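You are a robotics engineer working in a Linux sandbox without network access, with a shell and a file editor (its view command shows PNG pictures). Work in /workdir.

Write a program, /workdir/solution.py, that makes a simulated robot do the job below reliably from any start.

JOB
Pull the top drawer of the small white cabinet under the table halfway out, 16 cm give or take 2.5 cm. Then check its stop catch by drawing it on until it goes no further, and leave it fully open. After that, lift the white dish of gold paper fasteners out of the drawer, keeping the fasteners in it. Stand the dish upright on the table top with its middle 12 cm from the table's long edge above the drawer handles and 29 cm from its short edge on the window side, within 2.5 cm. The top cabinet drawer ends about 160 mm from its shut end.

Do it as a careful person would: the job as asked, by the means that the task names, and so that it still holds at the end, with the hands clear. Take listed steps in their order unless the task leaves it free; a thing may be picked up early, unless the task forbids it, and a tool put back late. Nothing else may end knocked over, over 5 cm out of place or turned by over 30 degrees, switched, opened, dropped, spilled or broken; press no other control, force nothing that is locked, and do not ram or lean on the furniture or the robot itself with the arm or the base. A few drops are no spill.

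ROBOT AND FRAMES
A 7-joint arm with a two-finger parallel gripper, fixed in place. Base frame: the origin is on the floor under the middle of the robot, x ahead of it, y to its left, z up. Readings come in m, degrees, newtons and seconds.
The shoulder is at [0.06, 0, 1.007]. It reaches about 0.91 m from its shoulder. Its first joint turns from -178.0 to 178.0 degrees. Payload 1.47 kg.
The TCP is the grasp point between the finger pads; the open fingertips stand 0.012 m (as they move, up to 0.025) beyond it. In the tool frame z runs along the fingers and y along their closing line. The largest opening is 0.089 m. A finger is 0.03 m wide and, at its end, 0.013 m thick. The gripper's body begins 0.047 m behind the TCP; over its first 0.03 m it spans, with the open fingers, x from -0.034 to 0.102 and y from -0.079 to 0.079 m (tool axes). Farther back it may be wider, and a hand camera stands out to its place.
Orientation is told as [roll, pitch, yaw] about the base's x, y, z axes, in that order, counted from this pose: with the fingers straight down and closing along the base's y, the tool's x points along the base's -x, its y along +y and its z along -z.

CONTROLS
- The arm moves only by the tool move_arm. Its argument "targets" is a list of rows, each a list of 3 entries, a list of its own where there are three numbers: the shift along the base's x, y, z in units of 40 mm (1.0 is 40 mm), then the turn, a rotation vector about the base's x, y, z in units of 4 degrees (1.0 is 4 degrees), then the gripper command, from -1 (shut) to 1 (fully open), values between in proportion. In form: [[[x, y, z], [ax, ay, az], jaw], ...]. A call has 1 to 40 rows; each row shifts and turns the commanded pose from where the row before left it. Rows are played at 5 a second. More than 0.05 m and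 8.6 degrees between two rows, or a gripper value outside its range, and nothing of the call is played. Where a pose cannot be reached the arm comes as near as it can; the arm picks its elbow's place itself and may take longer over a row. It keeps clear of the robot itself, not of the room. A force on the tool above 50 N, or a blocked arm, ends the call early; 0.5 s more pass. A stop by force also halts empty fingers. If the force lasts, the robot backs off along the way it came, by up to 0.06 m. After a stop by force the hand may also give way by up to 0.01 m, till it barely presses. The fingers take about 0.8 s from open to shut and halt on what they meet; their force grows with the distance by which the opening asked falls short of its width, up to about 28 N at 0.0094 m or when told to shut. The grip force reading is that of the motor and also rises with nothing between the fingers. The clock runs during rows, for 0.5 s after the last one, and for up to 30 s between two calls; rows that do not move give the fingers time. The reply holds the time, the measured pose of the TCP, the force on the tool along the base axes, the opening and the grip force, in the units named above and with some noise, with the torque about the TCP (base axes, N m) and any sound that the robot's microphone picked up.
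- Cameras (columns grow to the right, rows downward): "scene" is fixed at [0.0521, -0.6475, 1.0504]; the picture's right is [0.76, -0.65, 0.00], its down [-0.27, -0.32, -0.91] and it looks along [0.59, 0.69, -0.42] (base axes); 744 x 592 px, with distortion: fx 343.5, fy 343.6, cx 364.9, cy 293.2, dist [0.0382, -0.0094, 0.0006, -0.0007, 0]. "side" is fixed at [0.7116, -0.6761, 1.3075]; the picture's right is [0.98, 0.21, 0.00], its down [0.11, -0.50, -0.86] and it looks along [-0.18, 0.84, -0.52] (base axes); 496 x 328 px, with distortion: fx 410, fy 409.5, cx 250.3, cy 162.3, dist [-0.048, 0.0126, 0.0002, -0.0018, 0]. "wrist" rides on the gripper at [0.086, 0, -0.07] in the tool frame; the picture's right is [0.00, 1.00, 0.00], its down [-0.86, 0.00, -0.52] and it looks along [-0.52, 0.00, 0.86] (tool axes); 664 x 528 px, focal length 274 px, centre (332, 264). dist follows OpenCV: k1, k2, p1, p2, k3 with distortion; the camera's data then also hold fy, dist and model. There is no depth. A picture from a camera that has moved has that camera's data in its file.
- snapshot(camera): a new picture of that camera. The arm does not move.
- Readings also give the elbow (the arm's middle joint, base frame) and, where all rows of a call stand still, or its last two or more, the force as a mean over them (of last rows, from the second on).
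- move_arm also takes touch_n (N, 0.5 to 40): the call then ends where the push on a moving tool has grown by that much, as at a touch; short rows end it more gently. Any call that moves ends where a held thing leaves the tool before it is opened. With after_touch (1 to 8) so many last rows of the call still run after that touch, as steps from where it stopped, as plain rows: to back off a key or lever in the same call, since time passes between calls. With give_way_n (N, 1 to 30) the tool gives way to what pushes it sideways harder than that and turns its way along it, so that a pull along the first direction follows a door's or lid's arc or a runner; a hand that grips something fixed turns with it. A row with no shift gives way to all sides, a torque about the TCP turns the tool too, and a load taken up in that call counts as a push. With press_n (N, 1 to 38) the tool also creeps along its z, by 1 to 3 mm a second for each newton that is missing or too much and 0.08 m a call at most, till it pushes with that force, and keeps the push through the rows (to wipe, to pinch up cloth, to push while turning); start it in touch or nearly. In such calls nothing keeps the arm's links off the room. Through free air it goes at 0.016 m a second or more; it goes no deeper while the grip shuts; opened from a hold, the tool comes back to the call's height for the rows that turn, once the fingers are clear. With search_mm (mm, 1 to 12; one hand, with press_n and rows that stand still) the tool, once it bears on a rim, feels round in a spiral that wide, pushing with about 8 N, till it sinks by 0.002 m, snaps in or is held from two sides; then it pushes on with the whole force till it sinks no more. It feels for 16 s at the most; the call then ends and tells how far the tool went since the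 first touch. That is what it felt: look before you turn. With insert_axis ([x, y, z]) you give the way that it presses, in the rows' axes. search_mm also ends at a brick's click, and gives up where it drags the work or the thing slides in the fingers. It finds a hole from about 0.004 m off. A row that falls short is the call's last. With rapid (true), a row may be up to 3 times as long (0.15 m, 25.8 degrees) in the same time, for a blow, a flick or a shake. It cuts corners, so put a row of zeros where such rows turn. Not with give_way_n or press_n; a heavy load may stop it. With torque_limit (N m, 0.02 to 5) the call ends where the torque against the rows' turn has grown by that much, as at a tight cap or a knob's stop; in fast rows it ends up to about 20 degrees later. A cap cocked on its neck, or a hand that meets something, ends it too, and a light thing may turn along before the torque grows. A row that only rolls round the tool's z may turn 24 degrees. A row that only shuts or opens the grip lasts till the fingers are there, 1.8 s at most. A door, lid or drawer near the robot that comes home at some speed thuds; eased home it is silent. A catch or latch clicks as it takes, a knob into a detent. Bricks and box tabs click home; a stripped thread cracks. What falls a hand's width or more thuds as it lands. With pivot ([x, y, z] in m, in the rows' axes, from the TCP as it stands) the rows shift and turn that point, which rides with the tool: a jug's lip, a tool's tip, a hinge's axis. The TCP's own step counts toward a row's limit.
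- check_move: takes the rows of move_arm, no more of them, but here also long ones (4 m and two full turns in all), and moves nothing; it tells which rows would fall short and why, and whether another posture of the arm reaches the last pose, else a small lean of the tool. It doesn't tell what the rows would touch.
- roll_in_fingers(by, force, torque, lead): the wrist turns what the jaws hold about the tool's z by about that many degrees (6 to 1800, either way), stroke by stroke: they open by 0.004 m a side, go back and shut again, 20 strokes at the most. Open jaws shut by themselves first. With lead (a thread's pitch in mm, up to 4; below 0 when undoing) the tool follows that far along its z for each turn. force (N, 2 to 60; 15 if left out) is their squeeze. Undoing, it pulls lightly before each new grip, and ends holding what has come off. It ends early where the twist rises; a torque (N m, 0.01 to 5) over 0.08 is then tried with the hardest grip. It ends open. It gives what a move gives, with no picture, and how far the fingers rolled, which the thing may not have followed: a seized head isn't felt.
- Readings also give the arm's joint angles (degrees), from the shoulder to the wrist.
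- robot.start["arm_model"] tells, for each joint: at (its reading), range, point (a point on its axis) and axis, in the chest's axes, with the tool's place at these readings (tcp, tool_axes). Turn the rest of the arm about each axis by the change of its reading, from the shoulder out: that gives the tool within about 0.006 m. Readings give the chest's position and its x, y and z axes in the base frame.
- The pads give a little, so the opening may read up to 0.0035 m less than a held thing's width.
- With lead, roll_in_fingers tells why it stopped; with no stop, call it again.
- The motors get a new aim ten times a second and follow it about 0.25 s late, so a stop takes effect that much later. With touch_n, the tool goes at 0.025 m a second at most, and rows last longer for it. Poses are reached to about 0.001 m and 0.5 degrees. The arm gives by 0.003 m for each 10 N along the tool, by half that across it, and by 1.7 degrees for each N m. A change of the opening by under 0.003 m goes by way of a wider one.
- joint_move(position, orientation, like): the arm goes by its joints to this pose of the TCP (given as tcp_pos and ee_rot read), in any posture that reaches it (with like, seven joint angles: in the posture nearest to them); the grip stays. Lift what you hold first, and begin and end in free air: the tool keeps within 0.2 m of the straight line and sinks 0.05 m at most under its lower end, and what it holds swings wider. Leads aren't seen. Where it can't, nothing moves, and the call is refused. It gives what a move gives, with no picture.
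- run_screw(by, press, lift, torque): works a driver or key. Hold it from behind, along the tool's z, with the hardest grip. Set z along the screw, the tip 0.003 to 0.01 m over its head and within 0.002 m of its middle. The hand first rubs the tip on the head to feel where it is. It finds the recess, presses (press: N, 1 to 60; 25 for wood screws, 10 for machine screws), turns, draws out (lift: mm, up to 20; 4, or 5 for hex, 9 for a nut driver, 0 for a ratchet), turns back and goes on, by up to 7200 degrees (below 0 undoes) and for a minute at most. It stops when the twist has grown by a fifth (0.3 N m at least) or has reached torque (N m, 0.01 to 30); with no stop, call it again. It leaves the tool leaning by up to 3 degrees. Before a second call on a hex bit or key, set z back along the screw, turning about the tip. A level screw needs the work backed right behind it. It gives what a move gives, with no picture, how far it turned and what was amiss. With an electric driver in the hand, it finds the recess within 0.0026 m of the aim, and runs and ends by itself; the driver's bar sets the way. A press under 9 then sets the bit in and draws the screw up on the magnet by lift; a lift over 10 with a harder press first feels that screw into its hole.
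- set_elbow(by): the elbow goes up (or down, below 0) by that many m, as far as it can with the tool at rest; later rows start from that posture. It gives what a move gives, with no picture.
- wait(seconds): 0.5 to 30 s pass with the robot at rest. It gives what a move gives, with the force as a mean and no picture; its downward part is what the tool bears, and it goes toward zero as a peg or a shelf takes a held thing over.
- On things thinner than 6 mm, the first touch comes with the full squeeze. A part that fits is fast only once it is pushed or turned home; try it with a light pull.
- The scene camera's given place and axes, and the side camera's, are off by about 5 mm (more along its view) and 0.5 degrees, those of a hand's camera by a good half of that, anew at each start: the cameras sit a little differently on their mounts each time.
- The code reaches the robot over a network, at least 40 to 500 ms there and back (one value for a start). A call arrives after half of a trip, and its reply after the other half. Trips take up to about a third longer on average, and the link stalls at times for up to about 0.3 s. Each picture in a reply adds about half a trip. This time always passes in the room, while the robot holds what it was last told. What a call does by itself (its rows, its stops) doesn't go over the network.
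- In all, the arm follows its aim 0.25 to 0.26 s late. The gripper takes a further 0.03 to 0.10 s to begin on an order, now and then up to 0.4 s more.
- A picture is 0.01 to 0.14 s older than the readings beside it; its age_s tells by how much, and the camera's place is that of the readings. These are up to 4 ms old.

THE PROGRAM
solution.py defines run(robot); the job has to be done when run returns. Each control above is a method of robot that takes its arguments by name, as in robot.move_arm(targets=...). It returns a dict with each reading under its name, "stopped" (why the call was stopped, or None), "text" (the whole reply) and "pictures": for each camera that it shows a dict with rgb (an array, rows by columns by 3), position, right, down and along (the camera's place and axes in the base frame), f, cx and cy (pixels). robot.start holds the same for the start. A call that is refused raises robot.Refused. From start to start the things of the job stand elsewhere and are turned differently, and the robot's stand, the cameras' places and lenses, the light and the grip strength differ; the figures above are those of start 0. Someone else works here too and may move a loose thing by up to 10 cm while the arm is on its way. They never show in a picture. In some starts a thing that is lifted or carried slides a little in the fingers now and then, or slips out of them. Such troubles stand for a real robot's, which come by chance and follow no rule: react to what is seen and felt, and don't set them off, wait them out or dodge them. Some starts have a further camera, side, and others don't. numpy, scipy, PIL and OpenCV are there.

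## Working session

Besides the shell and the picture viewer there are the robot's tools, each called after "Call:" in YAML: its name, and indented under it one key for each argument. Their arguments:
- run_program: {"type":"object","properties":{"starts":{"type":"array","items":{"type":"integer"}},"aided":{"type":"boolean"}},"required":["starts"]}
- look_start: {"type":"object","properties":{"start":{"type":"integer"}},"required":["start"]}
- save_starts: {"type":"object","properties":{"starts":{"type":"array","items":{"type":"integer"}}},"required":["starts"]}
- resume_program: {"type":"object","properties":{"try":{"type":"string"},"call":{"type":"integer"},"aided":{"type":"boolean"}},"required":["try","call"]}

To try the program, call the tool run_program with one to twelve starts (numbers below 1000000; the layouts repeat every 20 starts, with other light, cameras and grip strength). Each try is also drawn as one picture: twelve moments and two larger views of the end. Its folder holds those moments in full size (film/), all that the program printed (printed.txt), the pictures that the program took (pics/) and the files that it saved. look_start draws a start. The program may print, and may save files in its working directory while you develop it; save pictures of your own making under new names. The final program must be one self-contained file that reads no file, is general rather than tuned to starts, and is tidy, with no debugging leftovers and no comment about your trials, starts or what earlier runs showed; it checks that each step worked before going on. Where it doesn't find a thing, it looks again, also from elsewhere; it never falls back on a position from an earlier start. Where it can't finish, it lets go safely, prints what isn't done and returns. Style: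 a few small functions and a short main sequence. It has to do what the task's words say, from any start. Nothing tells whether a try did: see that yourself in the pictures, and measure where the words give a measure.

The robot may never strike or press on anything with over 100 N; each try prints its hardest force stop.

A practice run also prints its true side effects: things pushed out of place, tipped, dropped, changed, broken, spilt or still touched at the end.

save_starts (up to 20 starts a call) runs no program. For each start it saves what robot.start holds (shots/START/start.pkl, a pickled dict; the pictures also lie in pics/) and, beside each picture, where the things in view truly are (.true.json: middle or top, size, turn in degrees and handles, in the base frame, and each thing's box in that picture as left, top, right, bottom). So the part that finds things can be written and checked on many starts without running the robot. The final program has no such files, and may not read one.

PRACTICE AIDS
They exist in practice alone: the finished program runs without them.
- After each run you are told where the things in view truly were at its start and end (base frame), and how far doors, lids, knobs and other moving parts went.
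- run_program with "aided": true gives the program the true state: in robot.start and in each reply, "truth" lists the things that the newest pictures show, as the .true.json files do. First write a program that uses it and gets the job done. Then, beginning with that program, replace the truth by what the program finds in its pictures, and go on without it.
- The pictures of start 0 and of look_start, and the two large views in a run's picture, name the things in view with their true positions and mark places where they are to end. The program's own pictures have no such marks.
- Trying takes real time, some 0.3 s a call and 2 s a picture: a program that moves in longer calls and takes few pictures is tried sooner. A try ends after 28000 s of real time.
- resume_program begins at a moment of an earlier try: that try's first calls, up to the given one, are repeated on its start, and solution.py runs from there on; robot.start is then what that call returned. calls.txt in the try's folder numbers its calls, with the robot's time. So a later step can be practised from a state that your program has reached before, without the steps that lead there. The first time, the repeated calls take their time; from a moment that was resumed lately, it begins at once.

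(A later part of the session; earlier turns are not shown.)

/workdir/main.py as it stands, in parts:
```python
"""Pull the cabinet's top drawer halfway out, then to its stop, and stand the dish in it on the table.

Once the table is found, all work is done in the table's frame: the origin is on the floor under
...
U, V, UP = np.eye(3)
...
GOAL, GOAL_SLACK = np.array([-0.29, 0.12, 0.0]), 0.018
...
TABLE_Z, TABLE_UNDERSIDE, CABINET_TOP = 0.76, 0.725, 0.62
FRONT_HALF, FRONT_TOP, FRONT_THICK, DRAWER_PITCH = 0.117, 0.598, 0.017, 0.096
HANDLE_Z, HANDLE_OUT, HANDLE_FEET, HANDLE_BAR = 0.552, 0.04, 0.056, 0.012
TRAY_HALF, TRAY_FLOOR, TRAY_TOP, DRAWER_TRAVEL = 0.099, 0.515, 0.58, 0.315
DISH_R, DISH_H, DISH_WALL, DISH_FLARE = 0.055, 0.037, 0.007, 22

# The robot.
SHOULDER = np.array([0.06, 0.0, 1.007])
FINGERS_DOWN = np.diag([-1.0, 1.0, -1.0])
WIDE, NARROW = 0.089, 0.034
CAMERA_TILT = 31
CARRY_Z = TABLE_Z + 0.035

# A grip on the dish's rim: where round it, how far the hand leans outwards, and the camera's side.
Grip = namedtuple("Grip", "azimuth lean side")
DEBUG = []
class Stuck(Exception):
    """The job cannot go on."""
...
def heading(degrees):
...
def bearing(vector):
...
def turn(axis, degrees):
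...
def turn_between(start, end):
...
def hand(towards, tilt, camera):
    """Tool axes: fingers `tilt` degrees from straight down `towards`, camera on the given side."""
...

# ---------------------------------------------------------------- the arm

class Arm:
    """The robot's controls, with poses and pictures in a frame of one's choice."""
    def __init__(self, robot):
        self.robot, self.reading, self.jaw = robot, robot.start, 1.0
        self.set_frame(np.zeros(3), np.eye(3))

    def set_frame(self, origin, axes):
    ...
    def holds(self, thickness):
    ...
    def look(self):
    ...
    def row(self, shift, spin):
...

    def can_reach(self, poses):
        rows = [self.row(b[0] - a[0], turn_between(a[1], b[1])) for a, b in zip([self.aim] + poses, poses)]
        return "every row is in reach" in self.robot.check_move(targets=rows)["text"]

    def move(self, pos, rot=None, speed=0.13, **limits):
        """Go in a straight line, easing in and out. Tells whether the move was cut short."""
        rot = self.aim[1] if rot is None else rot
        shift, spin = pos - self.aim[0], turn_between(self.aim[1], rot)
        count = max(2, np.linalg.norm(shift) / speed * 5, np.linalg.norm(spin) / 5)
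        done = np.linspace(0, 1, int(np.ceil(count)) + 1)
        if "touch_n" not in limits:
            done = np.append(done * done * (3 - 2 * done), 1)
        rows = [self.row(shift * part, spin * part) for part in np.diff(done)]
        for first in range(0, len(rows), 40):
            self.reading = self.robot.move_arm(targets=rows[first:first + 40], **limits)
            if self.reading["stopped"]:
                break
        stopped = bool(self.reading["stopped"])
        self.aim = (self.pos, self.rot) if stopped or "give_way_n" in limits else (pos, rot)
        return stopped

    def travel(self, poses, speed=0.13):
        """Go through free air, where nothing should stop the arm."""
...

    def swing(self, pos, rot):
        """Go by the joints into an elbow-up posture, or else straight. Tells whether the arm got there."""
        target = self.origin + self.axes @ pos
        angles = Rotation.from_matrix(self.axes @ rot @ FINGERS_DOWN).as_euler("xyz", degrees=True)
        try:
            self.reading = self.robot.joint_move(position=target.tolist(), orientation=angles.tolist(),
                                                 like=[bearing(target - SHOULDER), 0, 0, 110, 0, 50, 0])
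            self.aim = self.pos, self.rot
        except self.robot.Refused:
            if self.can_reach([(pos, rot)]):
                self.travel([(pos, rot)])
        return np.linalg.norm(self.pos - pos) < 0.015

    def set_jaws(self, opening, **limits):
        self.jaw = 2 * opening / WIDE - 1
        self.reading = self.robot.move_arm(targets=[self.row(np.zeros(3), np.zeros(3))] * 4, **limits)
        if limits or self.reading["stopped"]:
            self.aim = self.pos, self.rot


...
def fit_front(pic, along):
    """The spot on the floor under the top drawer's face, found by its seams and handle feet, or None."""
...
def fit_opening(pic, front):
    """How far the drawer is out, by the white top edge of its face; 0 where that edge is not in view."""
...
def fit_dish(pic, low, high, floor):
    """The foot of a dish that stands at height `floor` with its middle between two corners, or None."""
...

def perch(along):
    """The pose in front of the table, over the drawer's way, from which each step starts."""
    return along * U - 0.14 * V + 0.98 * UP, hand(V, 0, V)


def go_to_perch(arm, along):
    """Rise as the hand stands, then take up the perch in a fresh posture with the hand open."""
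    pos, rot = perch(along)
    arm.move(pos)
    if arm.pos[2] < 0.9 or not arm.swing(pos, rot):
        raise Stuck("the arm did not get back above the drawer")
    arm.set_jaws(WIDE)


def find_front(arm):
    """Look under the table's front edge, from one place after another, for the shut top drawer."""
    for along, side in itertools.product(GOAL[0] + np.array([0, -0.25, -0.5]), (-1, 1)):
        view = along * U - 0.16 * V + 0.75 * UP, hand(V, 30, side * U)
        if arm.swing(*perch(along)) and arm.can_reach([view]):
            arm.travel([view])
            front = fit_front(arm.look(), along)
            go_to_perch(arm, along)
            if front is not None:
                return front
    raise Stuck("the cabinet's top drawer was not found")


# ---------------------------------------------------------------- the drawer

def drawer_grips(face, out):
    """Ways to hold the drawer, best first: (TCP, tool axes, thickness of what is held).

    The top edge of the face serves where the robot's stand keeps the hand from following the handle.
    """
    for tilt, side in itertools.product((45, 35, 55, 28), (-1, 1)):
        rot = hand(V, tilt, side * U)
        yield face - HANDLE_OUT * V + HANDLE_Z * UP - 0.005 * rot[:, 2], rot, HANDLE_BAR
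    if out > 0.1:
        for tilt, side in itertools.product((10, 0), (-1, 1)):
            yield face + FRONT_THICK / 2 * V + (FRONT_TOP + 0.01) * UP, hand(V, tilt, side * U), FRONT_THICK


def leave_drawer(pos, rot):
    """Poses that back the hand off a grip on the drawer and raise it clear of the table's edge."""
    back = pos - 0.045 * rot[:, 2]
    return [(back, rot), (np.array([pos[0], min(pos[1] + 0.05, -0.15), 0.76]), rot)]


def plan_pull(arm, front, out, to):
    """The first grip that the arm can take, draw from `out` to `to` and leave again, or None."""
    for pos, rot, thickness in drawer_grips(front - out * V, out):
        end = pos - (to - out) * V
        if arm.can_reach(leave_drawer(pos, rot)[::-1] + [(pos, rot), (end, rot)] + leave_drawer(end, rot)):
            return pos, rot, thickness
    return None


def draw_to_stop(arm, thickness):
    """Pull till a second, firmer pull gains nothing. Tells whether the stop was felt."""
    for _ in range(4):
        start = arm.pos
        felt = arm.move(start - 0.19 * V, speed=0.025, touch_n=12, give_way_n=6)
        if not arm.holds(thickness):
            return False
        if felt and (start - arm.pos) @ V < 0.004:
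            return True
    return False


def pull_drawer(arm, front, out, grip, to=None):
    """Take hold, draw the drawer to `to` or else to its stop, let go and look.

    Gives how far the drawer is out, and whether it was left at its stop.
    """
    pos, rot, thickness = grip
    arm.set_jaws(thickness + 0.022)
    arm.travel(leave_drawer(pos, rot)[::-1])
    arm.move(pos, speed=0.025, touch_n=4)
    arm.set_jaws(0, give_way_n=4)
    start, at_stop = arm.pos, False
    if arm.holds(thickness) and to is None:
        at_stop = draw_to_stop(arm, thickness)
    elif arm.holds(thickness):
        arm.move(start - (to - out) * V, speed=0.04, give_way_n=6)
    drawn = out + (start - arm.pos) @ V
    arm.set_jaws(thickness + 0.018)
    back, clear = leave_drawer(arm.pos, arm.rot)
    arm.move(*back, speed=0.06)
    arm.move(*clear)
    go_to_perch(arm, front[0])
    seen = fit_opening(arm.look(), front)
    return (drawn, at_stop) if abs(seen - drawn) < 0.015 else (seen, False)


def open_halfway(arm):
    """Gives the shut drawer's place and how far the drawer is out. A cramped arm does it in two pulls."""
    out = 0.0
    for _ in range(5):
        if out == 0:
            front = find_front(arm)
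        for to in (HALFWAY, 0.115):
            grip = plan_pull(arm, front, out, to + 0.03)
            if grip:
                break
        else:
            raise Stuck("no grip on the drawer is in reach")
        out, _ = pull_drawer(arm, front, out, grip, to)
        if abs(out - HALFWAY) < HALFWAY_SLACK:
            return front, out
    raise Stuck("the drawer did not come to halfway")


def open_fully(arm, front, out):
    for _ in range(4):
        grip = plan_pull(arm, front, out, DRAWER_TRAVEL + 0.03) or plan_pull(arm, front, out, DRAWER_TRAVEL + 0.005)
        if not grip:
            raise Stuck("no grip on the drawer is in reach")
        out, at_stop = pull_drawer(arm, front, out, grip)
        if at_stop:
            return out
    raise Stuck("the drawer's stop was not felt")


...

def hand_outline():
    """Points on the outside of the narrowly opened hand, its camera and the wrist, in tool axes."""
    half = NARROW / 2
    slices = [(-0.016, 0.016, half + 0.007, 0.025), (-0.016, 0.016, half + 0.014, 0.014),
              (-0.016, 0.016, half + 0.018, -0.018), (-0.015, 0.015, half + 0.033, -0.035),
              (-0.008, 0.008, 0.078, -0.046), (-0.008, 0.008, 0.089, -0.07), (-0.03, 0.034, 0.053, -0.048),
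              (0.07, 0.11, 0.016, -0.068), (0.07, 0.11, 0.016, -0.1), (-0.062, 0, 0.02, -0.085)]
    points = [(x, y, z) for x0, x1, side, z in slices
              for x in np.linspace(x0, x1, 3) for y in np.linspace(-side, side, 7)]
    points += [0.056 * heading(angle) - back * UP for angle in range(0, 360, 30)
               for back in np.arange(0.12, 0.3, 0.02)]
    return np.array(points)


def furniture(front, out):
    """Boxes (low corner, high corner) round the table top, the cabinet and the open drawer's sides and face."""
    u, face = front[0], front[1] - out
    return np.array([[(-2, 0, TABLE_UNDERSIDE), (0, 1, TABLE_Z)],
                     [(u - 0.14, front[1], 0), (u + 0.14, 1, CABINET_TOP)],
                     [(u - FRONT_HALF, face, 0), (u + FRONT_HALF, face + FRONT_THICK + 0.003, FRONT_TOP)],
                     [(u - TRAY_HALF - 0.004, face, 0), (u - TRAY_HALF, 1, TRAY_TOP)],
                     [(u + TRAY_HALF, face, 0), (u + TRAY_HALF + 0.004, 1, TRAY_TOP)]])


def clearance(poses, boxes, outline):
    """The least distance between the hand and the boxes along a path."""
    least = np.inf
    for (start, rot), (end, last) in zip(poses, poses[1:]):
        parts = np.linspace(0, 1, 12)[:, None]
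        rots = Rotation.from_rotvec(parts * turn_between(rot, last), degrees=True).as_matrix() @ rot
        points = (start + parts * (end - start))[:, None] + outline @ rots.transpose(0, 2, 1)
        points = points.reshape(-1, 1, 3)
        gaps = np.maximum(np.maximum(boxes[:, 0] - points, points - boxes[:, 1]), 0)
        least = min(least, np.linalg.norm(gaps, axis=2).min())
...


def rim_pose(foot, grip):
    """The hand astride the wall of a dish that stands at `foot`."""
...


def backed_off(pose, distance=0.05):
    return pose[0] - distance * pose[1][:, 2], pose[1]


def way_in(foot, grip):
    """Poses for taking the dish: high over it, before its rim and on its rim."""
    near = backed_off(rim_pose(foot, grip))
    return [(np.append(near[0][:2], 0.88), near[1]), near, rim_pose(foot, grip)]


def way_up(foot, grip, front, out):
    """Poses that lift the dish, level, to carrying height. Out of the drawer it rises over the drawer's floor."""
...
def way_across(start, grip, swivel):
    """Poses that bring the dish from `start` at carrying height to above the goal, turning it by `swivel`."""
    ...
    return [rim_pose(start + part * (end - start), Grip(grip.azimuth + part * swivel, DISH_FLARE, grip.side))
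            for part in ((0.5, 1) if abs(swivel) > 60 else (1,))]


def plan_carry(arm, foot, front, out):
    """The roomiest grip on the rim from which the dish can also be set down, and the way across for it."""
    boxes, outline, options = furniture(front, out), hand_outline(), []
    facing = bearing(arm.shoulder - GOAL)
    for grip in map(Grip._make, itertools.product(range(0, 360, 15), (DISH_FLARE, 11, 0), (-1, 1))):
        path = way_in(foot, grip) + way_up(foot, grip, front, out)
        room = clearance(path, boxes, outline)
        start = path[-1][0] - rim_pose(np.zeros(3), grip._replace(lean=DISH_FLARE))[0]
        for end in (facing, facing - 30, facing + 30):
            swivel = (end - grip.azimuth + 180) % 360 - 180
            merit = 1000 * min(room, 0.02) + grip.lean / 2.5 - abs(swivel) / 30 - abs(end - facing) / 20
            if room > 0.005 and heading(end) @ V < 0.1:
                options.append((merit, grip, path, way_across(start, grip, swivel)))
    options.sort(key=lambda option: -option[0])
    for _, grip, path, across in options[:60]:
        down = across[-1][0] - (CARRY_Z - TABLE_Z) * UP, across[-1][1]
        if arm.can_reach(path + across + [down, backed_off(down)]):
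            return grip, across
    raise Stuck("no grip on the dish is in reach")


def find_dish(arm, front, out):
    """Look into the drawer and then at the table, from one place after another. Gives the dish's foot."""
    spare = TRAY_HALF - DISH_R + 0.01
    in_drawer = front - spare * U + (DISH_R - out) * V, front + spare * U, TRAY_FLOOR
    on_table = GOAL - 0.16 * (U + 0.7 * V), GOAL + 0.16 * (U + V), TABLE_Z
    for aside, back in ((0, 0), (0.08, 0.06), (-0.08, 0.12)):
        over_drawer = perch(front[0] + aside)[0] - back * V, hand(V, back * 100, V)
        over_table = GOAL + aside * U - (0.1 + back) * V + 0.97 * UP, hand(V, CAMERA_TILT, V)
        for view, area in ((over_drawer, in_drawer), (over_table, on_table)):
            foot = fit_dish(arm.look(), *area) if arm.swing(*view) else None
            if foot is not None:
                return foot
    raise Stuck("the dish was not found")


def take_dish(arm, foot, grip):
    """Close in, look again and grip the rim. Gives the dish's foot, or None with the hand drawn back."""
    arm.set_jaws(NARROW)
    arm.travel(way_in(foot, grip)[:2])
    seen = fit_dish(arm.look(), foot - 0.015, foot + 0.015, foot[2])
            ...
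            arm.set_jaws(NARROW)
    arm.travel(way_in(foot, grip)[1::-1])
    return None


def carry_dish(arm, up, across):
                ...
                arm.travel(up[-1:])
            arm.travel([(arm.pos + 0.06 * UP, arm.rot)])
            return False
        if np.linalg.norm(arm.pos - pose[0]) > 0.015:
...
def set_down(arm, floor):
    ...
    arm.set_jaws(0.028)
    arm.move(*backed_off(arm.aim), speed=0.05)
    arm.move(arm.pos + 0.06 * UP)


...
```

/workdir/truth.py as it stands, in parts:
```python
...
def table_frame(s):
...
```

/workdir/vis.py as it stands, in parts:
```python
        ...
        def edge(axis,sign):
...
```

```bash
cd /workdir && cp main.py main_v2.py && python3 - <<'EOF'
s=open('main.py').read()

# ---- constants
s=s.replace('''CAMERA_TILT = 31
''','''CAMERA_TILT, LINK_R = 31, 0.045
STAND = np.array([[(-0.135, -0.127, 0.68), (0.165, 0.22, 0.74)], [(-0.07, -0.07, 0), (0.07, 0.07, 0.68)],
                  [(0.005, -0.055, 0.74), (0.115, 0.055, 1.0)], [(-0.13, 0.145, 0.74), (-0.07, 0.205, 2)]])
''')

a=s.index('# ---------------------------------------------------------------- the arm')
s=s[:a]+'''def sweep(path, parts=np.linspace(0.1, 1, 10)[:, None]):
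    """Closely spaced places and tool axes along the straight legs between poses."""
    places, rots = [path[0][0][None]], [path[0][1][None]]
    for (start, rot), (end, last) in zip(path, path[1:]):
        places.append(start + parts * (end - start))
        rots.append(Rotation.from_rotvec(parts * turn_between(rot, last), degrees=True).as_matrix() @ rot)
    return np.concatenate(places), np.concatenate(rots)


def gaps(points, boxes):
    """For each set of points, its least distance from any of the boxes (low corner, high corner)."""
    beyond = np.maximum(boxes[:, 0] - points[..., None, :], points[..., None, :] - boxes[:, 1]).clip(0)
    return np.sqrt((beyond * beyond).sum(axis=-1).min(axis=(-1, -2)))


def hand_outline():
    """Points on the outside of the narrowly opened hand and its camera, in tool axes."""
    half = NARROW / 2
    slices = [(-0.016, 0.016, half + 0.007, 0.025), (-0.016, 0.016, half + 0.014, 0.014),
              (-0.016, 0.016, half + 0.018, -0.018), (-0.015, 0.015, half + 0.033, -0.035),
              (-0.008, 0.008, 0.078, -0.046), (-0.008, 0.008, 0.089, -0.07), (-0.03, 0.034, 0.053, -0.048),
              (0.07, 0.11, 0.016, -0.068), (0.07, 0.11, 0.016, -0.1), (-0.062, 0, 0.02, -0.085)]
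    points = [(x, y, z) for x0, x1, side, z in slices for x in (x0, x1) for y in np.linspace(-side, side, 5)]
    points += [0.056 * heading(angle) - back * UP for angle in range(0, 360, 30)
               for back in np.arange(0.12, 0.25, 0.025)]
    return np.array(points)


class Links:
    """The arm's kinematics in the base frame, for many postures at once."""

    def __init__(self, start):
        self.model = {key: np.array(value) for key, value in start["arm_model"].items()}
        self.chest = np.array(start["chest position"])

    def place(self, postures):
        """The TCP, the tool axes, and a point on each joint's axis with that axis."""
        model = self.model
        rot, shift, points, axes = np.eye(3)[None], self.chest, [], []
        for angles, point, axis in zip((postures - model["at"]).T, model["point"], model["axis"]):
            shift = shift + rot @ point
            rot = rot @ turn(axis, angles[:, None])
            points.append(np.broadcast_to(shift, (len(postures), 3)))
            axes.append(rot @ axis)
            shift = shift - rot @ point
        return shift + rot @ model["tcp"], rot @ model["tool_axes"].T, np.stack(points, 1), np.stack(axes, 1)

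    def follow(self, postures, pos, rot, steps):
        """Move the joints as little as may be towards the poses, as the robot does. Also gives what is missing."""
        for _ in range(steps):
            tcp, tool, points, axes = self.place(postures)
            missing = np.hstack([pos - tcp, 0.3 * Rotation.from_matrix(rot @ tool.transpose(0, 2, 1)).as_rotvec()])
            effect = np.concatenate([np.cross(axes, tcp[:, None] - points), 0.3 * axes], axis=2)
            weights = np.linalg.solve(effect.transpose(0, 2, 1) @ effect + 1e-4 * np.eye(6), missing[..., None])
            change = np.degrees(effect @ weights)[..., 0]
            postures = postures + change / np.maximum(np.abs(change).max(axis=1, keepdims=True) / 20, 1)
        return postures, np.linalg.norm(missing, axis=1)

    def postures(self, pos, rot):
        """Ways to reach each pose with the elbow up, by the elbow's lean and the wrist's bend."""
        seeds = np.array([(-lean, 25, lean, 115, twist, bend, 0) for lean in (-60, -30, 0, 30, 60)
                          for twist, bend in ((0, 50), (0, -40), (120, 60), (-120, 60))], float)
        postures = np.concatenate([seeds + bearing(place - SHOULDER) * np.eye(7)[0] for place in pos])
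        postures, _ = self.follow(postures, pos.repeat(len(seeds), axis=0), rot.repeat(len(seeds), axis=0), 25)
        return ((postures + 180) % 360 - 180).reshape(len(pos), len(seeds), 7)

    def spine(self, postures):
        """Points along the middle of the forearm and the wrist."""
        _, _, points, axes = self.place(postures)
        wrist = points[:, 5]
        forearm = [wrist - back * axes[:, 4] for back in np.arange(0, 0.35, 0.04)]
        return np.stack(forearm + [wrist + side * axes[:, 5] for side in (-0.03, 0.03)], axis=1)


'''+s[a:]

s=s.replace('''        self.robot, self.reading, self.jaw = robot, robot.start, 1.0
''','''        self.robot, self.reading, self.jaw = robot, robot.start, 1.0
        self.links = Links(robot.start)
''')
a=s.index('    def can_reach('); b=s.index('    def move(')
s=s[:a]+s[b:]
a=s.index('    def swing('); b=s.index('    def set_jaws(')
s=s[:a]+'''    def swing(self, pos, rot, like=None):
        """Go by the joints, high above the table, into this posture or an elbow-up one. Tells whether it went."""
        target = self.origin + self.axes @ pos
        angles = Rotation.from_matrix(self.axes @ rot @ FINGERS_DOWN).as_euler("xyz", degrees=True)
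        like = like or [bearing(target - SHOULDER), 0, 0, 110, 0, 50, 0]
        try:
            self.reading = self.robot.joint_move(position=target.tolist(), orientation=angles.tolist(), like=like)
        except self.robot.Refused:
            return False
        self.aim = self.pos, self.rot
        return np.linalg.norm(self.pos - pos) < 0.015

    def hand_room(self, path, boxes):
        """The least distance along a path between the hand and the boxes or the robot's stand."""
        places, rots = sweep(path)
        points = places[:, None] + hand_outline() @ rots.transpose(0, 2, 1)
        return min(gaps(points, boxes).min(), gaps(self.origin + points @ self.axes.T, STAND).min() - 0.01)

    def ease(self, paths, boxes):
        """Start postures for each path, and how well the arm gets along it from each (below 0: not at all)."""
        places, rots = (np.array(part) for part in zip(*map(sweep, paths)))
        places, rots = self.origin + places @ self.axes.T, self.axes @ rots
        starts = self.links.postures(places[:, 0], rots[:, 0])
        postures, (low, high) = starts.reshape(-1, 7), self.links.model["range"].T
        ease = np.ones(len(postures))
        for pos, rot in zip(places.swapaxes(0, 1), rots.swapaxes(0, 1)):
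            before = postures
            postures, missing = self.links.follow(before, *(x.repeat(starts.shape[1], 0) for x in (pos, rot)), 3)
            spine = self.links.spine(postures)
            room = np.minimum(gaps(spine, STAND), gaps((spine - self.origin) @ self.axes, boxes)) - LINK_R
            slack = np.minimum(postures - low, high - postures).min(axis=1)
            whirl = np.abs(postures - before).max(axis=1)
            ease = np.min([ease, (room - 0.005) / 0.03, (slack - 2) / 12, 2.5 - whirl / 10, 2 - missing / 0.001], 0)
        return starts, ease.reshape(starts.shape[:2])

    def prepare(self, options, boxes):
        """Of (merit, path, plan) options, take up the start of the best one in a posture that suits all of it.

        Gives that option's plan, or None if the arm can follow none.
        """
        if not options:
            return None
        starts, ease = self.ease([path for _, path, _ in options], boxes)
        change = np.abs(starts - self.reading["joint angles"]).sum(axis=2)
        merit = np.array([option[0] for option in options])[:, None] + ease - change / 3000
        ranked = np.argwhere(ease > 0)[np.argsort(-merit[ease > 0])]
        for option, posture in ranked[:12]:
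            _, path, plan = options[option]
            DEBUG.append((round(float(ease[option, posture]), 2), round(float(merit[option, posture]), 2), starts[option, posture].round().astype(int).tolist(), len(ranked)))
            if self.swing(*path[0], starts[option, posture].tolist()):
                return plan
        return None

'''+s[b:]

a=s.index('def perch('); b=s.index('# ---------------------------------------------------------------- the drawer')
s=s[:a]+'''def perch(along):
    """The pose in front of the table from which the drawer is seen from above."""
    return along * U - 0.14 * V + HIGH * UP, hand(V, 0, V)


def raised(pose):
    return np.append(pose[0][:2], HIGH), pose[1]


def rise(arm):
    """Go straight up, to where the arm can swing freely, and open the hand."""
    arm.move(*raised(arm.aim))
    if arm.pos[2] < HIGH - 0.05:
        raise Stuck("the arm did not get back above the table")
    arm.set_jaws(WIDE)


def look_from(arm, pose):
    """A picture from this high pose, or from one a little aside where the arm cannot take it up."""
    for aside in (0, 0.06 * V, -0.06 * U, 0.06 * U):
        if arm.swing(pose[0] + aside, pose[1]):
            return arm.look()
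    raise Stuck("no place to look from is in reach")


def find_front(arm):
    """Look under the table's front edge, from one place after another, for the shut top drawer."""
    for along in GOAL[0] + np.array([0, 0.04, -0.25, -0.5]):
        options = []
        for tilt, side, back in itertools.product((30, 20), (-1, 1), (0.16, 0.13)):
            view = along * U - back * V + 0.75 * UP, hand(V, tilt, side * U)
            path = [raised(view), view, raised(view)]
            if arm.hand_room(path, TABLE) > 0.01:
                options.append((tilt / 30 + 10 * back, path, view))
        view = arm.prepare(options, TABLE)
        if view:
            arm.travel([view])
            front = fit_front(arm.look(), along)
            rise(arm)
            if front is not None:
                return front
    raise Stuck("the cabinet's top drawer was not found")


'''+s[b:]
s=s.replace('''CARRY_Z = TABLE_Z + 0.035
''','''HIGH, CARRY_Z = 0.98, TABLE_Z + 0.035
''')
s=s.replace('''DISH_R, DISH_H, DISH_WALL, DISH_FLARE = 0.055, 0.037, 0.007, 22
''','''DISH_R, DISH_H, DISH_WALL, DISH_FLARE = 0.055, 0.037, 0.007, 22
TABLE = np.array([[(-2, 0, TABLE_UNDERSIDE), (0, 1, TABLE_Z)]])
''')

a=s.index('def drawer_grips('); b=s.index('def draw_to_stop(')
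s=s[:a]+'''def drawer_grips(face, out):
    """Ways to hold the drawer: (merit, pose, thickness of what is held).

    The top edge of the face serves where the robot's stand keeps the hand from following the handle.
    """
    for tilt, side in itertools.product((55, 45, 35, 28), (-1, 1)):
        rot = hand(V, tilt, side * U)
        yield -abs(tilt - 45) / 80, (face - HANDLE_OUT * V + HANDLE_Z * UP - 0.005 * rot[:, 2], rot), HANDLE_BAR
    if out > 0.1:
        for tilt, side in itertools.product((10, 0), (-1, 1)):
            yield -1, (face + FRONT_THICK / 2 * V + (FRONT_TOP + 0.01) * UP, hand(V, tilt, side * U)), FRONT_THICK


def backed_off(pose, distance=0.045):
    return pose[0] - distance * pose[1][:, 2], pose[1]


def way_from_drawer(grip):
    """Poses that back the hand off a grip on the drawer and raise it past the table's edge."""
    clear = np.array([grip[0][0], min(grip[0][1] + 0.03, -0.14), 0.76]), grip[1]
    return [backed_off(grip), clear, raised(clear)]


def plan_pull(arm, front, out, to):
    """Get ready for a grip that the arm can take, draw from `out` to `to` and leave again. Gives it, or None."""
    options = []
    for merit, grip, thickness in drawer_grips(front - out * V, out):
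        end = grip[0] - (to - out) * V, grip[1]
        path = way_from_drawer(grip)[::-1] + [grip, end] + way_from_drawer(end)
        room = arm.hand_room(path, TABLE)
        if room > 0.005:
            options.append((merit + min(room, 0.025) / 0.03, path, (grip, thickness)))
    return arm.prepare(options, TABLE)


'''+s[b:]
a=s.index('def pull_drawer('); b=s.index('def open_halfway(')
s=s[:a]+'''def pull_drawer(arm, front, out, grip, thickness, to=None):
    """Take hold, draw the drawer to `to` or else to its stop, let go and look.

    Gives how far the drawer is out, and whether it was left at its stop.
    """
    arm.set_jaws(thickness + 0.022)
    arm.travel(way_from_drawer(grip)[1::-1])
    arm.move(*grip, speed=0.025, touch_n=4)
    arm.set_jaws(0, give_way_n=4)
    start, at_stop = arm.pos, False
    if arm.holds(thickness) and to is None:
        at_stop = draw_to_stop(arm, thickness)
    elif arm.holds(thickness):
        arm.move(start - (to - out) * V, speed=0.04, give_way_n=6)
    drawn = out + (start - arm.pos) @ V
    arm.set_jaws(thickness + 0.018)
    back, clear, _ = way_from_drawer(arm.aim)
    arm.travel([back], speed=0.06)
    arm.travel([clear])
    rise(arm)
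    seen = fit_opening(look_from(arm, perch(front[0])), front)
    return (drawn, at_stop) if abs(seen - drawn) < 0.015 else (seen, False)


'''+s[b:]
s=s.replace("grip = plan_pull(arm, front, out, to + 0.03)\n            if grip:","plan = plan_pull(arm, front, out, to + 0.01)\n            if plan:")
s=s.replace("pull_drawer(arm, front, out, grip, to)\n","pull_drawer(arm, front, out, *plan, to)\n")
s=s.replace('''        grip = plan_pull(arm, front, out, DRAWER_TRAVEL + 0.03) or plan_pull(arm, front, out, DRAWER_TRAVEL + 0.005)
        if not grip:''','''        plan = plan_pull(arm, front, out, DRAWER_TRAVEL + 0.01)
        if not plan:''')
s=s.replace("pull_drawer(arm, front, out, grip)\n","pull_drawer(arm, front, out, *plan)\n")

a=s.index('def hand_outline():',s.index('the dish\n',s.index('def open_fully'))); b=s.index('def furniture(')
s=s[:a]+s[b:]
s=s.replace('''np.array([[(-2, 0, TABLE_UNDERSIDE), (0, 1, TABLE_Z)],
                     [(u - 0.14''','''np.array([TABLE[0], [(u - 0.14''')
a=s.index('def clearance('); b=s.index('def rim_pose(')
s=s[:a]+s[b:]
a=s.index('def backed_off(pose, distance=0.05)'); b=s.index('def way_in(')
s=s[:a]+s[b:]
s=s.replace("return [(np.append(near[0][:2], 0.88), near[1]), near, rim_pose(foot, grip)]","return [raised(near), near, rim_pose(foot, grip)]")
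s=s.replace('''            for part in ((0.5, 1) if abs(swivel) > 60 else (1,))]''','''            for part in (0.5, 1)]''')
a=s.index('def plan_carry('); b=s.index('def take_dish(')
s=s[:a]+'''def plan_carry(arm, foot, front, out):
    """Get ready for a roomy grip on the rim from which the dish can also be set down. Gives it and the way across."""
    boxes, options = furniture(front, out), []
    facing = bearing(arm.shoulder - GOAL)
    for grip in map(Grip._make, itertools.product(range(0, 360, 15), (DISH_FLARE, 11, 0), (-1, 1))):
        path = way_in(foot, grip) + way_up(foot, grip, front, out)
        room = arm.hand_room(path, boxes)
        start = path[-1][0] - rim_pose(np.zeros(3), grip._replace(lean=DISH_FLARE))[0]
        for end in facing + np.array([-60, -30, 0, 30, 60]):
            swivel = (end - grip.azimuth + 180) % 360 - 180
            if room > 0.005 and heading(end) @ V < 0.1:
                across = way_across(start, grip, swivel)
                down = across[-1][0] - (CARRY_Z - TABLE_Z) * UP, across[-1][1]
                merit = min(room, 0.02) / 0.015 + grip.lean / 30 - abs(swivel) / 400 - abs(end - facing) / 600
                options.append((merit, path + across + [down, backed_off(down), raised(backed_off(down))],
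                                (grip, across)))
    options.sort(key=lambda option: -option[0])
    for first in range(0, len(options), 30):
        plan = arm.prepare(options[first:first + 30], boxes)
        if plan:
            return plan
    raise Stuck("no grip on the dish is in reach")


def find_dish(arm, front, out):
    """Look into the drawer and then at the table, from one place after another. Gives the dish's foot."""
    spare = TRAY_HALF - DISH_R + 0.01
    in_drawer = front - spare * U + (DISH_R - out) * V, front + spare * U, TRAY_FLOOR
    on_table = GOAL - 0.16 * (U + 0.7 * V), GOAL + 0.16 * (U + V), TABLE_Z
    for aside, back in ((0, 0), (0.08, 0.06), (-0.08, 0.12)):
        over_drawer = perch(front[0] + aside)[0] - back * V, hand(V, back * 100, V)
        over_table = GOAL + aside * U - (0.1 + back) * V + HIGH * UP, hand(V, CAMERA_TILT, V)
        for view, area in ((over_drawer, in_drawer), (over_table, on_table)):
            foot = fit_dish(arm.look(), *area) if arm.swing(*view) else None
            if foot is not None:
                return foot
    raise Stuck("the dish was not found")


'''+s[b:]
s=s.replace("arm.travel(way_in(foot, grip)[:2])","arm.travel(way_in(foot, grip)[1:2])")
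s=s.replace("    arm.travel(way_in(foot, grip)[1::-1])\n","    arm.travel(way_in(foot, grip)[1:2])\n")
s=s.replace("            arm.travel([(arm.pos + 0.06 * UP, arm.rot)])\n","")
s=s.replace("    arm.move(*backed_off(arm.aim), speed=0.05)\n    arm.move(arm.pos + 0.06 * UP)\n","    arm.move(*backed_off(arm.aim), speed=0.05)\n")
s=s.replace("seen = fit_opening(arm.look(), front)\n        if 0 <","seen = fit_opening(look_from(arm, perch(front[0])), front)\n        if 0 <")
s=s.replace("        go_to_perch(arm, front[0])\n        grip, across","        grip, across")
s=s.replace("        go_to_perch(arm, front[0])\n    raise","        rise(arm)\n    raise")
open('main.py','w').write(s)
EOF
grep -n "go_to_perch\|can_reach" main.py
cat > plantest.py <<'EOF'
import pickle,time,sys,numpy as np
import main
from main import *
from truth import table_frame
class Fake:
    class Refused(Exception): pass
    def __init__(s,k): s.start=pickle.load(open(f'shots/{k}/start.pkl','rb'))
def mkarm(k):
    arm=Arm(Fake(k)); c,u,v=table_frame(k); arm.set_frame(c,np.column_stack([u,v,UP]))
    arm.swing=lambda *a: True
    return arm
front=np.array([-0.29,0.03,0])
def show(n,p):
    if p is None: print('   ',n,None); return
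    (pos,rot),th=p; print('   ',n,'tilt',round(np.degrees(np.arcsin(rot[1,2]))),'side',round(rot[0,0]),th,DEBUG[-1])
if __name__=='__main__':
  for k in [0,1,2,3,4,5,6,7,8,10,12,15,16,17,19]:
    arm=mkarm(k); print(k,arm.shoulder.round(2)); t=time.time()
    p=plan_pull(arm,front,0,0.17); show('half',p)
    if p is None: show('.115',plan_pull(arm,front,0,0.125)); show('half2',plan_pull(arm,front,0.115,0.17))
    show('full',plan_pull(arm,front,0.16,0.325))
    print('    t',round(time.time()-t,1))
EOF
python3 plantest.py
```

```text
0 [-0.61 -0.55  1.01]
    half tilt 45 side 1 0.012 (1.0, 1.74, [-42, -8, 40, 133, 68, 39, -6], 118)
    full tilt 45 side 1 0.012 (1.0, 1.74, [-42, -9, 39, 134, 68, 40, -7], 175)
    t 2.9
1 [-0.61 -0.45  1.01]
    half tilt 45 side -1 0.012 (1.0, 1.76, [62, -60, -73, 147, -38, 32, -120], 124)
    full tilt 45 side 1 0.012 (1.0, 1.74, [21, -23, -33, 146, 45, 36, -1], 163)
    t 3.2
2 [-0.51 -0.45  1.01]
    half tilt 45 side 1 0.012 (0.98, 1.68, [82, -60, -57, 139, 129, -41, -83], 76)
    full tilt 0 side -1 0.017 (1.0, 0.81, [83, -43, -59, 131, -37, 77, -93], 44)
    t 2.5
3 [-0.61 -0.5   1.01]
    half tilt 45 side 1 0.012 (1.0, 1.74, [-31, -14, 22, 139, 66, 44, -10], 125)
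    full tilt 45 side 1 0.012 (1.0, 1.74, [-32, -14, 22, 139, 66, 45, -10], 176)
    t 2.0
4 [-0.54 -0.49  1.01]
    half tilt 45 side 1 0.012 (1.0, 1.72, [43, -25, 2, 151, 62, 35, -2], 77)
    full tilt 45 side 1 0.012 (1.0, 1.71, [8, -30, 32, 150, 74, 50, -9], 122)
    t 2.5
5 [ 0.16 -0.4   1.01]
    half tilt 45 side -1 0.012 (1.0, 1.73, [110, 65, -97, 125, 35, 45, -45], 133)
    full tilt 45 side -1 0.012 (1.0, 1.73, [110, 65, -97, 125, 35, 45, -44], 187)
    t 3.3
6 [-0.41 -0.65  1.01]
    half tilt 45 side 1 0.012 (1.0, 1.73, [29, -8, 7, 140, 63, 8, 22], 80)
    full tilt 35 side 1 0.012 (1.0, 1.62, [47, -9, -15, 139, 19, 17, 59], 68)
    t 2.9
7 [-0.56 -0.5   1.01]
    half tilt 45 side 1 0.012 (1.0, 1.72, [55, -37, -55, 152, 7, 17, 36], 114)
    full tilt 45 side -1 0.012 (1.0, 1.74, [72, -64, -73, 148, -57, 32, -98], 132)
    t 3.3
8 [-0.54 -0.54  1.01]
    half tilt 45 side 1 0.012 (1.0, 1.74, [48, -17, 4, 144, 65, 30, 0], 88)
    full tilt 45 side 1 0.012 (1.0, 1.74, [48, -17, 4, 145, 65, 30, 0], 124)
    t 2.7
10 [-0.56 -0.45  1.01]
    half tilt 45 side 1 0.012 (1.0, 1.74, [-70, -44, 48, 150, 81, 75, -17], 110)
    full tilt 45 side 1 0.012 (1.0, 1.72, [-45, -32, 29, 151, 71, 58, -13], 106)
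    t 2.0
12 [-0.6  -0.48  1.01]
    half tilt 45 side 1 0.012 (1.0, 1.75, [-115, -28, 53, 141, 78, 62, -16], 121)
    full tilt 45 side 1 0.012 (1.0, 1.75, [-115, -29, 53, 141, 78, 63, -16], 158)
    t 2.5
15 [-0.6  -0.43  1.01]
    half tilt 45 side 1 0.012 (1.0, 1.76, [-62, -21, 0, 147, 58, 47, -11], 110)
    full tilt 45 side 1 0.012 (1.0, 1.76, [-63, -22, 0, 147, 58, 48, -11], 141)
    t 2.1
16 [-0.3  -0.48  1.01]
    half tilt 28 side -1 0.012 (0.24, 0.13, [45, -64, -41, 160, -54, 56, -52], 3)
    full None
    t 0.7
17 [-0.56 -0.55  1.01]
    half tilt 45 side 1 0.012 (1.0, 1.73, [13, -13, -7, 141, 62, 29, 1], 110)
    full tilt 45 side 1 0.012 (1.0, 1.73, [15, -14, -9, 142, 61, 28, 1], 152)
    t 2.0
19 [-0.64 -0.55  1.01]
    half tilt 45 side 1 0.012 (1.0, 1.76, [-84, -2, -10, 129, 61, 37, -5], 98)
    full tilt 45 side 1 0.012 (1.0, 1.76, [-84, -2, -10, 129, 61, 38, -5], 132)
    t 1.9
```

```bash
cd /workdir && python3 - <<'EOF'
s=open('main.py').read()
s=s.replace('''    clear = np.array([grip[0][0], min(grip[0][1] + 0.03, -0.14), 0.76]), grip[1]
    return [backed_off(grip), clear, raised(clear)]''','''    (along, depth, _), rot = grip
    return [backed_off(grip), (np.array([along, min(depth + 0.04, -0.14), 0.72]), rot), (perch(along)[0], rot)]''')
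s=s.replace('''    back, clear, _ = way_from_drawer(arm.aim)
    arm.travel([back], speed=0.06)
    arm.travel([clear])
    rise(arm)
''','''    way = way_from_drawer(arm.aim)
    arm.travel(way[:1], speed=0.06)
    arm.travel(way[1:])
    arm.set_jaws(WIDE)
''')
s=s.replace('''        """Points along the middle of the forearm and the wrist."""
        _, _, points, axes = self.place(postures)
        wrist = points[:, 5]
        forearm = [wrist - back * axes[:, 4] for back in np.arange(0, 0.35, 0.04)]
        return np.stack(forearm + [wrist + side * axes[:, 5] for side in (-0.03, 0.03)], axis=1)''','''        """Points along the middle of the upper arm, the elbow, the forearm and the wrist."""
        _, _, points, axes = self.place(postures)
        spans = {2: (-0.1, -0.05), 3: (-0.05, 0.05), 4: np.arange(-0.32, 0.01, 0.04), 5: (-0.03, 0.03)}
        return np.stack([points[:, k] + d * axes[:, k] for k, span in spans.items() for d in span], axis=1)''')
s=s.replace('''        ease = np.ones(len(postures))
''','''        ease, whirl = np.ones(len(postures)), 0
''')
s=s.replace('''            whirl = np.abs(postures - before).max(axis=1)
            ease = np.min([ease, (room - 0.005) / 0.03, (slack - 2) / 12, 2.5 - whirl / 10, 2 - missing / 0.001], 0)
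        return starts, ease.reshape(starts.shape[:2])''','''            whirl = np.maximum(whirl, np.abs(postures - before).max(axis=1))
            ease = np.min([ease, (room - 0.005) / 0.03, (slack - 2) / 12, 2 - missing / 0.001], axis=0)
        return starts, (ease * (1 - whirl / 30).clip(0)).reshape(starts.shape[:2])''')
s=s.replace("starts[option, posture].tolist()):\n","starts[option, posture].tolist()) and self.can_reach(path):\n")
s=s.replace('''    def move(self, pos''','''    def can_reach(self, path):
        rows = [self.row(b[0] - a[0], turn_between(a[1], b[1])) for a, b in zip(path, path[1:])]
        return "every row is in reach" in self.robot.check_move(targets=rows)["text"]

    def move(self, pos''')
open('main.py','w').write(s)
t=open('plantest.py').read()
t=t.replace("arm.swing=lambda *a: True","arm.swing=arm.can_reach=lambda *a: True")
t=t.replace("    print('    t'","""    for v in (-0.205,-0.12,-0.04,0.009):
        try: g,ac=plan_carry(arm,np.array([-0.29,v,TRAY_FLOOR]),front,0.315); print('    dish',v,tuple(g),round(bearing(-ac[-1][1][:,2])),DEBUG[-1])
        except Stuck as e: print('    dish',v,e)
    print('    t'""")
open('plantest.py','w').write(t)
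EOF
python3 plantest.py
```

```text
0 [-0.61 -0.55  1.01]
    half tilt 45 side 1 0.012 (0.79, 1.52, [-6, -6, 5, 134, 63, 35, -4], 119)
    full tilt 45 side 1 0.012 (0.77, 1.5, [-24, -7, 23, 133, 65, 37, -5], 181)
    dish -0.205 (105, 22, -1) -175 (0.85, 2.19, [-34, 38, 70, 86, -44, 102, 68], 301)
    dish -0.12 (240, 11, 1) -115 (0.76, 1.91, [9, -7, -2, 126, 2, 50, 81], 335)
    dish -0.04 (255, 22, 1) -115 (0.77, 2.74, [-16, -1, 25, 123, 14, 38, 59], 366)
    dish 0.009 no grip on the dish is in reach
    t 24.3
1 [-0.61 -0.45  1.01]
    half tilt 45 side 1 0.012 (0.79, 1.52, [-16, -18, 1, 144, 60, 46, -10], 122)
    full tilt 45 side 1 0.012 (0.78, 1.51, [-38, -19, 21, 143, 65, 52, -14], 169)
    dish -0.205 (105, 22, -1) -179 (0.79, 2.17, [49, 4, -40, 111, -15, 80, 43], 323)
    dish -0.12 (300, 11, 1) -59 (0.77, 1.81, [12, -7, -22, 122, 10, 63, 0], 214)
    dish -0.04 (285, 22, -1) -89 (0.75, 2.67, [85, -49, -77, 123, -36, 59, -126], 285)
    dish 0.009 no grip on the dish is in reach
    t 28.3
2 [-0.51 -0.45  1.01]
    half tilt 45 side 1 0.012 (0.63, 1.31, [-2, -38, 0, 160, 57, 38, 2], 50)
    full tilt 0 side -1 0.017 (0.77, 0.53, [7, -18, 3, 133, 1, 65, -126], 32)
    dish -0.205 (105, 22, -1) -171 (0.77, 2.11, [62, -8, -39, 121, -18, 84, 59], 269)
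    dish -0.12 (300, 11, -1) -81 (0.71, 1.8, [78, -60, -61, 134, -43, 78, -126], 112)
    dish -0.04 (285, 22, -1) -81 (0.7, 2.67, [83, -61, -65, 137, -46, 63, -108], 155)
    dish 0.009 no grip on the dish is in reach
    t 20.8
3 [-0.61 -0.5   1.01]
    half tilt 45 side 1 0.012 (0.78, 1.52, [-31, -14, 22, 139, 66, 44, -10], 123)
    full tilt 45 side 1 0.012 (0.78, 1.51, [-31, -14, 22, 139, 66, 44, -10], 180)
    dish -0.205 (105, 22, -1) -177 (0.84, 2.21, [-48, 29, 75, 99, -39, 95, 65], 307)
    dish -0.12 (300, 11, 1) -57 (0.79, 1.83, [-42, -1, 35, 116, 13, 63, 3], 274)
    dish -0.04 (270, 22, 1) -87 (0.76, 2.7, [-39, -6, 38, 125, 27, 46, 29], 323)
    dish 0.009 no grip on the dish is in reach
    t 24.5
4 [-0.54 -0.49  1.01]
    half tilt 45 side 1 0.012 (0.71, 1.44, [43, -25, 2, 151, 62, 35, -2], 76)
    full tilt 45 side 1 0.012 (0.71, 1.43, [18, -27, 24, 150, 71, 45, -7], 121)
    dish -0.205 (105, 22, -1) -172 (0.8, 2.16, [22, 5, 44, 110, -17, 85, 55], 228)
    dish -0.12 (300, 11, 1) -82 (0.74, 1.78, [33, -11, 10, 128, 14, 62, 6], 113)
    dish -0.04 (285, 22, 1) -82 (0.74, 2.64, [12, -11, 35, 128, 32, 53, 13], 154)
    dish 0.009 no grip on the dish is in reach
    t 19.2
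5 [ 0.16 -0.4   1.01]
    half tilt 45 side -1 0.012 (0.84, 1.55, [70, 2, -40, 122, -53, 56, 16], 129)
    full tilt 45 side -1 0.012 (0.84, 1.55, [70, 2, -40, 122, -53, 56, 16], 182)
    dish -0.205 (75, 22, 1) -19 (0.84, 2.22, [64, 31, -74, 97, 46, 92, -48], 324)
    dish -0.12 (300, 11, 1) -49 (0.76, 1.84, [24, -6, -5, 124, -8, 53, 129], 392)
    dish -0.04 (255, 22, 1) -109 (0.85, 2.78, [87, 53, -91, 102, 37, 69, 141], 419)
    dish 0.009 no grip on the dish is in reach
    t 19.9
6 [-0.41 -0.65  1.01]
    half tilt 45 side 1 0.012 (0.45, 1.19, [29, -8, 7, 140, 63, 8, 22], 78)
    full tilt 35 side 1 0.012 (0.26, 0.87, [26, -8, 6, 138, 27, 18, 54], 87)
    dish -0.205 (120, 11, -1) -129 (0.78, 2.06, [49, 13, -12, 98, -4, 78, 53], 158)
    dish -0.12 (240, 11, -1) -99 (0.76, 1.89, [32, -5, 4, 123, -5, 51, -67], 261)
    dish -0.04 (255, 22, -1) -99 (0.77, 2.78, [44, 1, -9, 121, -3, 36, -83], 225)
    dish 0.009 no grip on the dish is in reach
    t 17.4
7 [-0.56 -0.5   1.01]
    half tilt 45 side 1 0.012 (0.79, 1.46, [100, 53, -120, 145, 91, 82, -13], 112)
    full tilt 45 side 1 0.012 (0.72, 1.42, [-3, -21, 2, 147, 63, 36, -3], 142)
    dish -0.205 (105, 22, -1) -173 (0.8, 2.16, [56, 8, -40, 107, -10, 83, 48], 302)
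    dish -0.12 (300, 11, -1) -83 (0.73, 1.79, [87, -44, -73, 122, -34, 70, -136], 196)
    dish -0.04 (285, 22, -1) -83 (0.72, 2.65, [92, -46, -77, 124, -36, 55, -118], 248)
    dish 0.009 no grip on the dish is in reach
    t 22.0
8 [-0.54 -0.54  1.01]
    half tilt 45 side 1 0.012 (0.72, 1.46, [48, -17, 4, 144, 65, 30, 0], 87)
    full tilt 45 side 1 0.012 (0.71, 1.44, [48, -17, 4, 144, 65, 30, 0], 128)
    dish -0.205 (105, 22, -1) -171 (0.8, 2.15, [45, 13, 24, 99, -18, 88, 58], 230)
    dish -0.12 (300, 11, 1) -81 (0.76, 1.82, [49, -4, -1, 121, 12, 60, 13], 156)
    dish -0.04 (255, 22, -1) -111 (0.69, 2.71, [62, -10, -1, 133, 9, 36, -111], 246)
    dish 0.009 no grip on the dish is in reach
    t 26.6
10 [-0.56 -0.45  1.01]
    half tilt 45 side 1 0.012 (0.73, 1.43, [-9, -28, 0, 152, 59, 42, -5], 105)
    full tilt 45 side 1 0.012 (0.7, 1.4, [-9, -28, 0, 152, 59, 42, -5], 117)
    dish -0.205 (105, 22, -1) -175 (0.79, 2.15, [-29, -3, 43, 117, -14, 81, 48], 281)
    dish -0.12 (240, 11, -1) -115 (0.67, 1.71, [-104, 60, 125, 141, -51, 77, -59], 139)
    dish -0.04 (285, 22, 1) -85 (0.72, 2.62, [-40, -15, 35, 131, 34, 57, 6], 224)
    dish 0.009 no grip on the dish is in reach
    t 17.4
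12 [-0.6  -0.48  1.01]
    half tilt 45 side 1 0.012 (0.77, 1.5, [-78, -17, 22, 142, 67, 47, -11], 118)
    full tilt 45 side 1 0.012 (0.77, 1.5, [-78, -17, 22, 142, 67, 47, -11], 173)
    dish -0.205 (105, 22, -1) -177 (0.83, 2.21, [-99, 24, 78, 104, -35, 92, 63], 314)
    dish -0.12 (300, 11, 1) -57 (0.78, 1.8, [-99, -5, 45, 119, 16, 64, -1], 229)
    dish -0.04 (270, 22, 1) -87 (0.74, 2.67, [-81, -10, 34, 128, 29, 48, 26], 281)
    dish 0.009 no grip on the dish is in reach
    t 22.9
15 [-0.6  -0.43  1.01]
    half tilt 45 side 1 0.012 (0.78, 1.54, [-62, -21, 0, 147, 58, 47, -11], 109)
    full tilt 45 side 1 0.012 (0.78, 1.52, [-85, -23, 21, 146, 65, 54, -15], 153)
    dish -0.205 (105, 22, -1) -179 (0.78, 2.2, [-63, -1, 27, 115, -17, 80, 44], 292)
    dish -0.12 (300, 11, 1) -59 (0.75, 1.82, [-58, -9, 1, 125, 12, 64, -3], 192)
    dish -0.04 (285, 22, 1) -89 (0.75, 2.68, [-45, -8, -8, 127, 24, 55, 9], 282)
    dish 0.009 no grip on the dish is in reach
    t 19.3
16 [-0.3  -0.48  1.01]
    half tilt 28 side -1 0.012 (0.09, -0.01, [52, -70, -45, 159, -60, 63, -48], 2)
    full None
    dish -0.205 (105, 22, -1) -151 (0.77, 2.12, [-33, -9, 35, 121, 0, 88, 76], 278)
    dish -0.12 (240, 11, -1) -121 (0.58, 1.56, [71, -62, -45, 147, -49, 85, -11], 39)
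    dish -0.04 (255, 22, -1) -91 (0.52, 2.36, [68, -59, -50, 148, -61, 71, -26], 49)
    dish 0.009 no grip on the dish is in reach
    t 14.8
17 [-0.56 -0.55  1.01]
    half tilt 45 side 1 0.012 (0.74, 1.47, [1, -13, 4, 141, 65, 31, -1], 107)
    full tilt 45 side 1 0.012 (0.81, 1.46, [102, 47, -114, 139, 93, 72, -9], 152)
    dish -0.205 (105, 22, -1) -172 (0.84, 2.18, [-35, 34, 73, 93, -39, 99, 73], 311)
    dish -0.12 (240, 11, 1) -112 (0.74, 1.89, [14, -13, -2, 131, 0, 50, 88], 307)
    dish -0.04 (255, 22, 1) -112 (0.74, 2.72, [9, -7, 5, 130, 11, 36, 66], 339)
    dish 0.009 no grip on the dish is in reach
    t 22.1
19 [-0.64 -0.55  1.01]
    half tilt 45 side 1 0.012 (0.81, 1.58, [-84, -2, -10, 129, 61, 37, -5], 99)
    full tilt 45 side 1 0.012 (0.78, 1.54, [-100, -2, 6, 128, 62, 38, -5], 153)
    dish -0.205 (105, 22, -1) -178 (0.81, 2.22, [-86, 24, 12, 84, -20, 89, 48], 305)
    dish -0.12 (240, 11, 1) -118 (0.77, 1.96, [-81, -3, -5, 121, 2, 51, 77], 353)
    dish -0.04 (255, 22, 1) -118 (0.77, 2.76, [-105, 3, 21, 119, 13, 39, 57], 398)
    dish 0.009 no grip on the dish is in reach
    t 18.1
```

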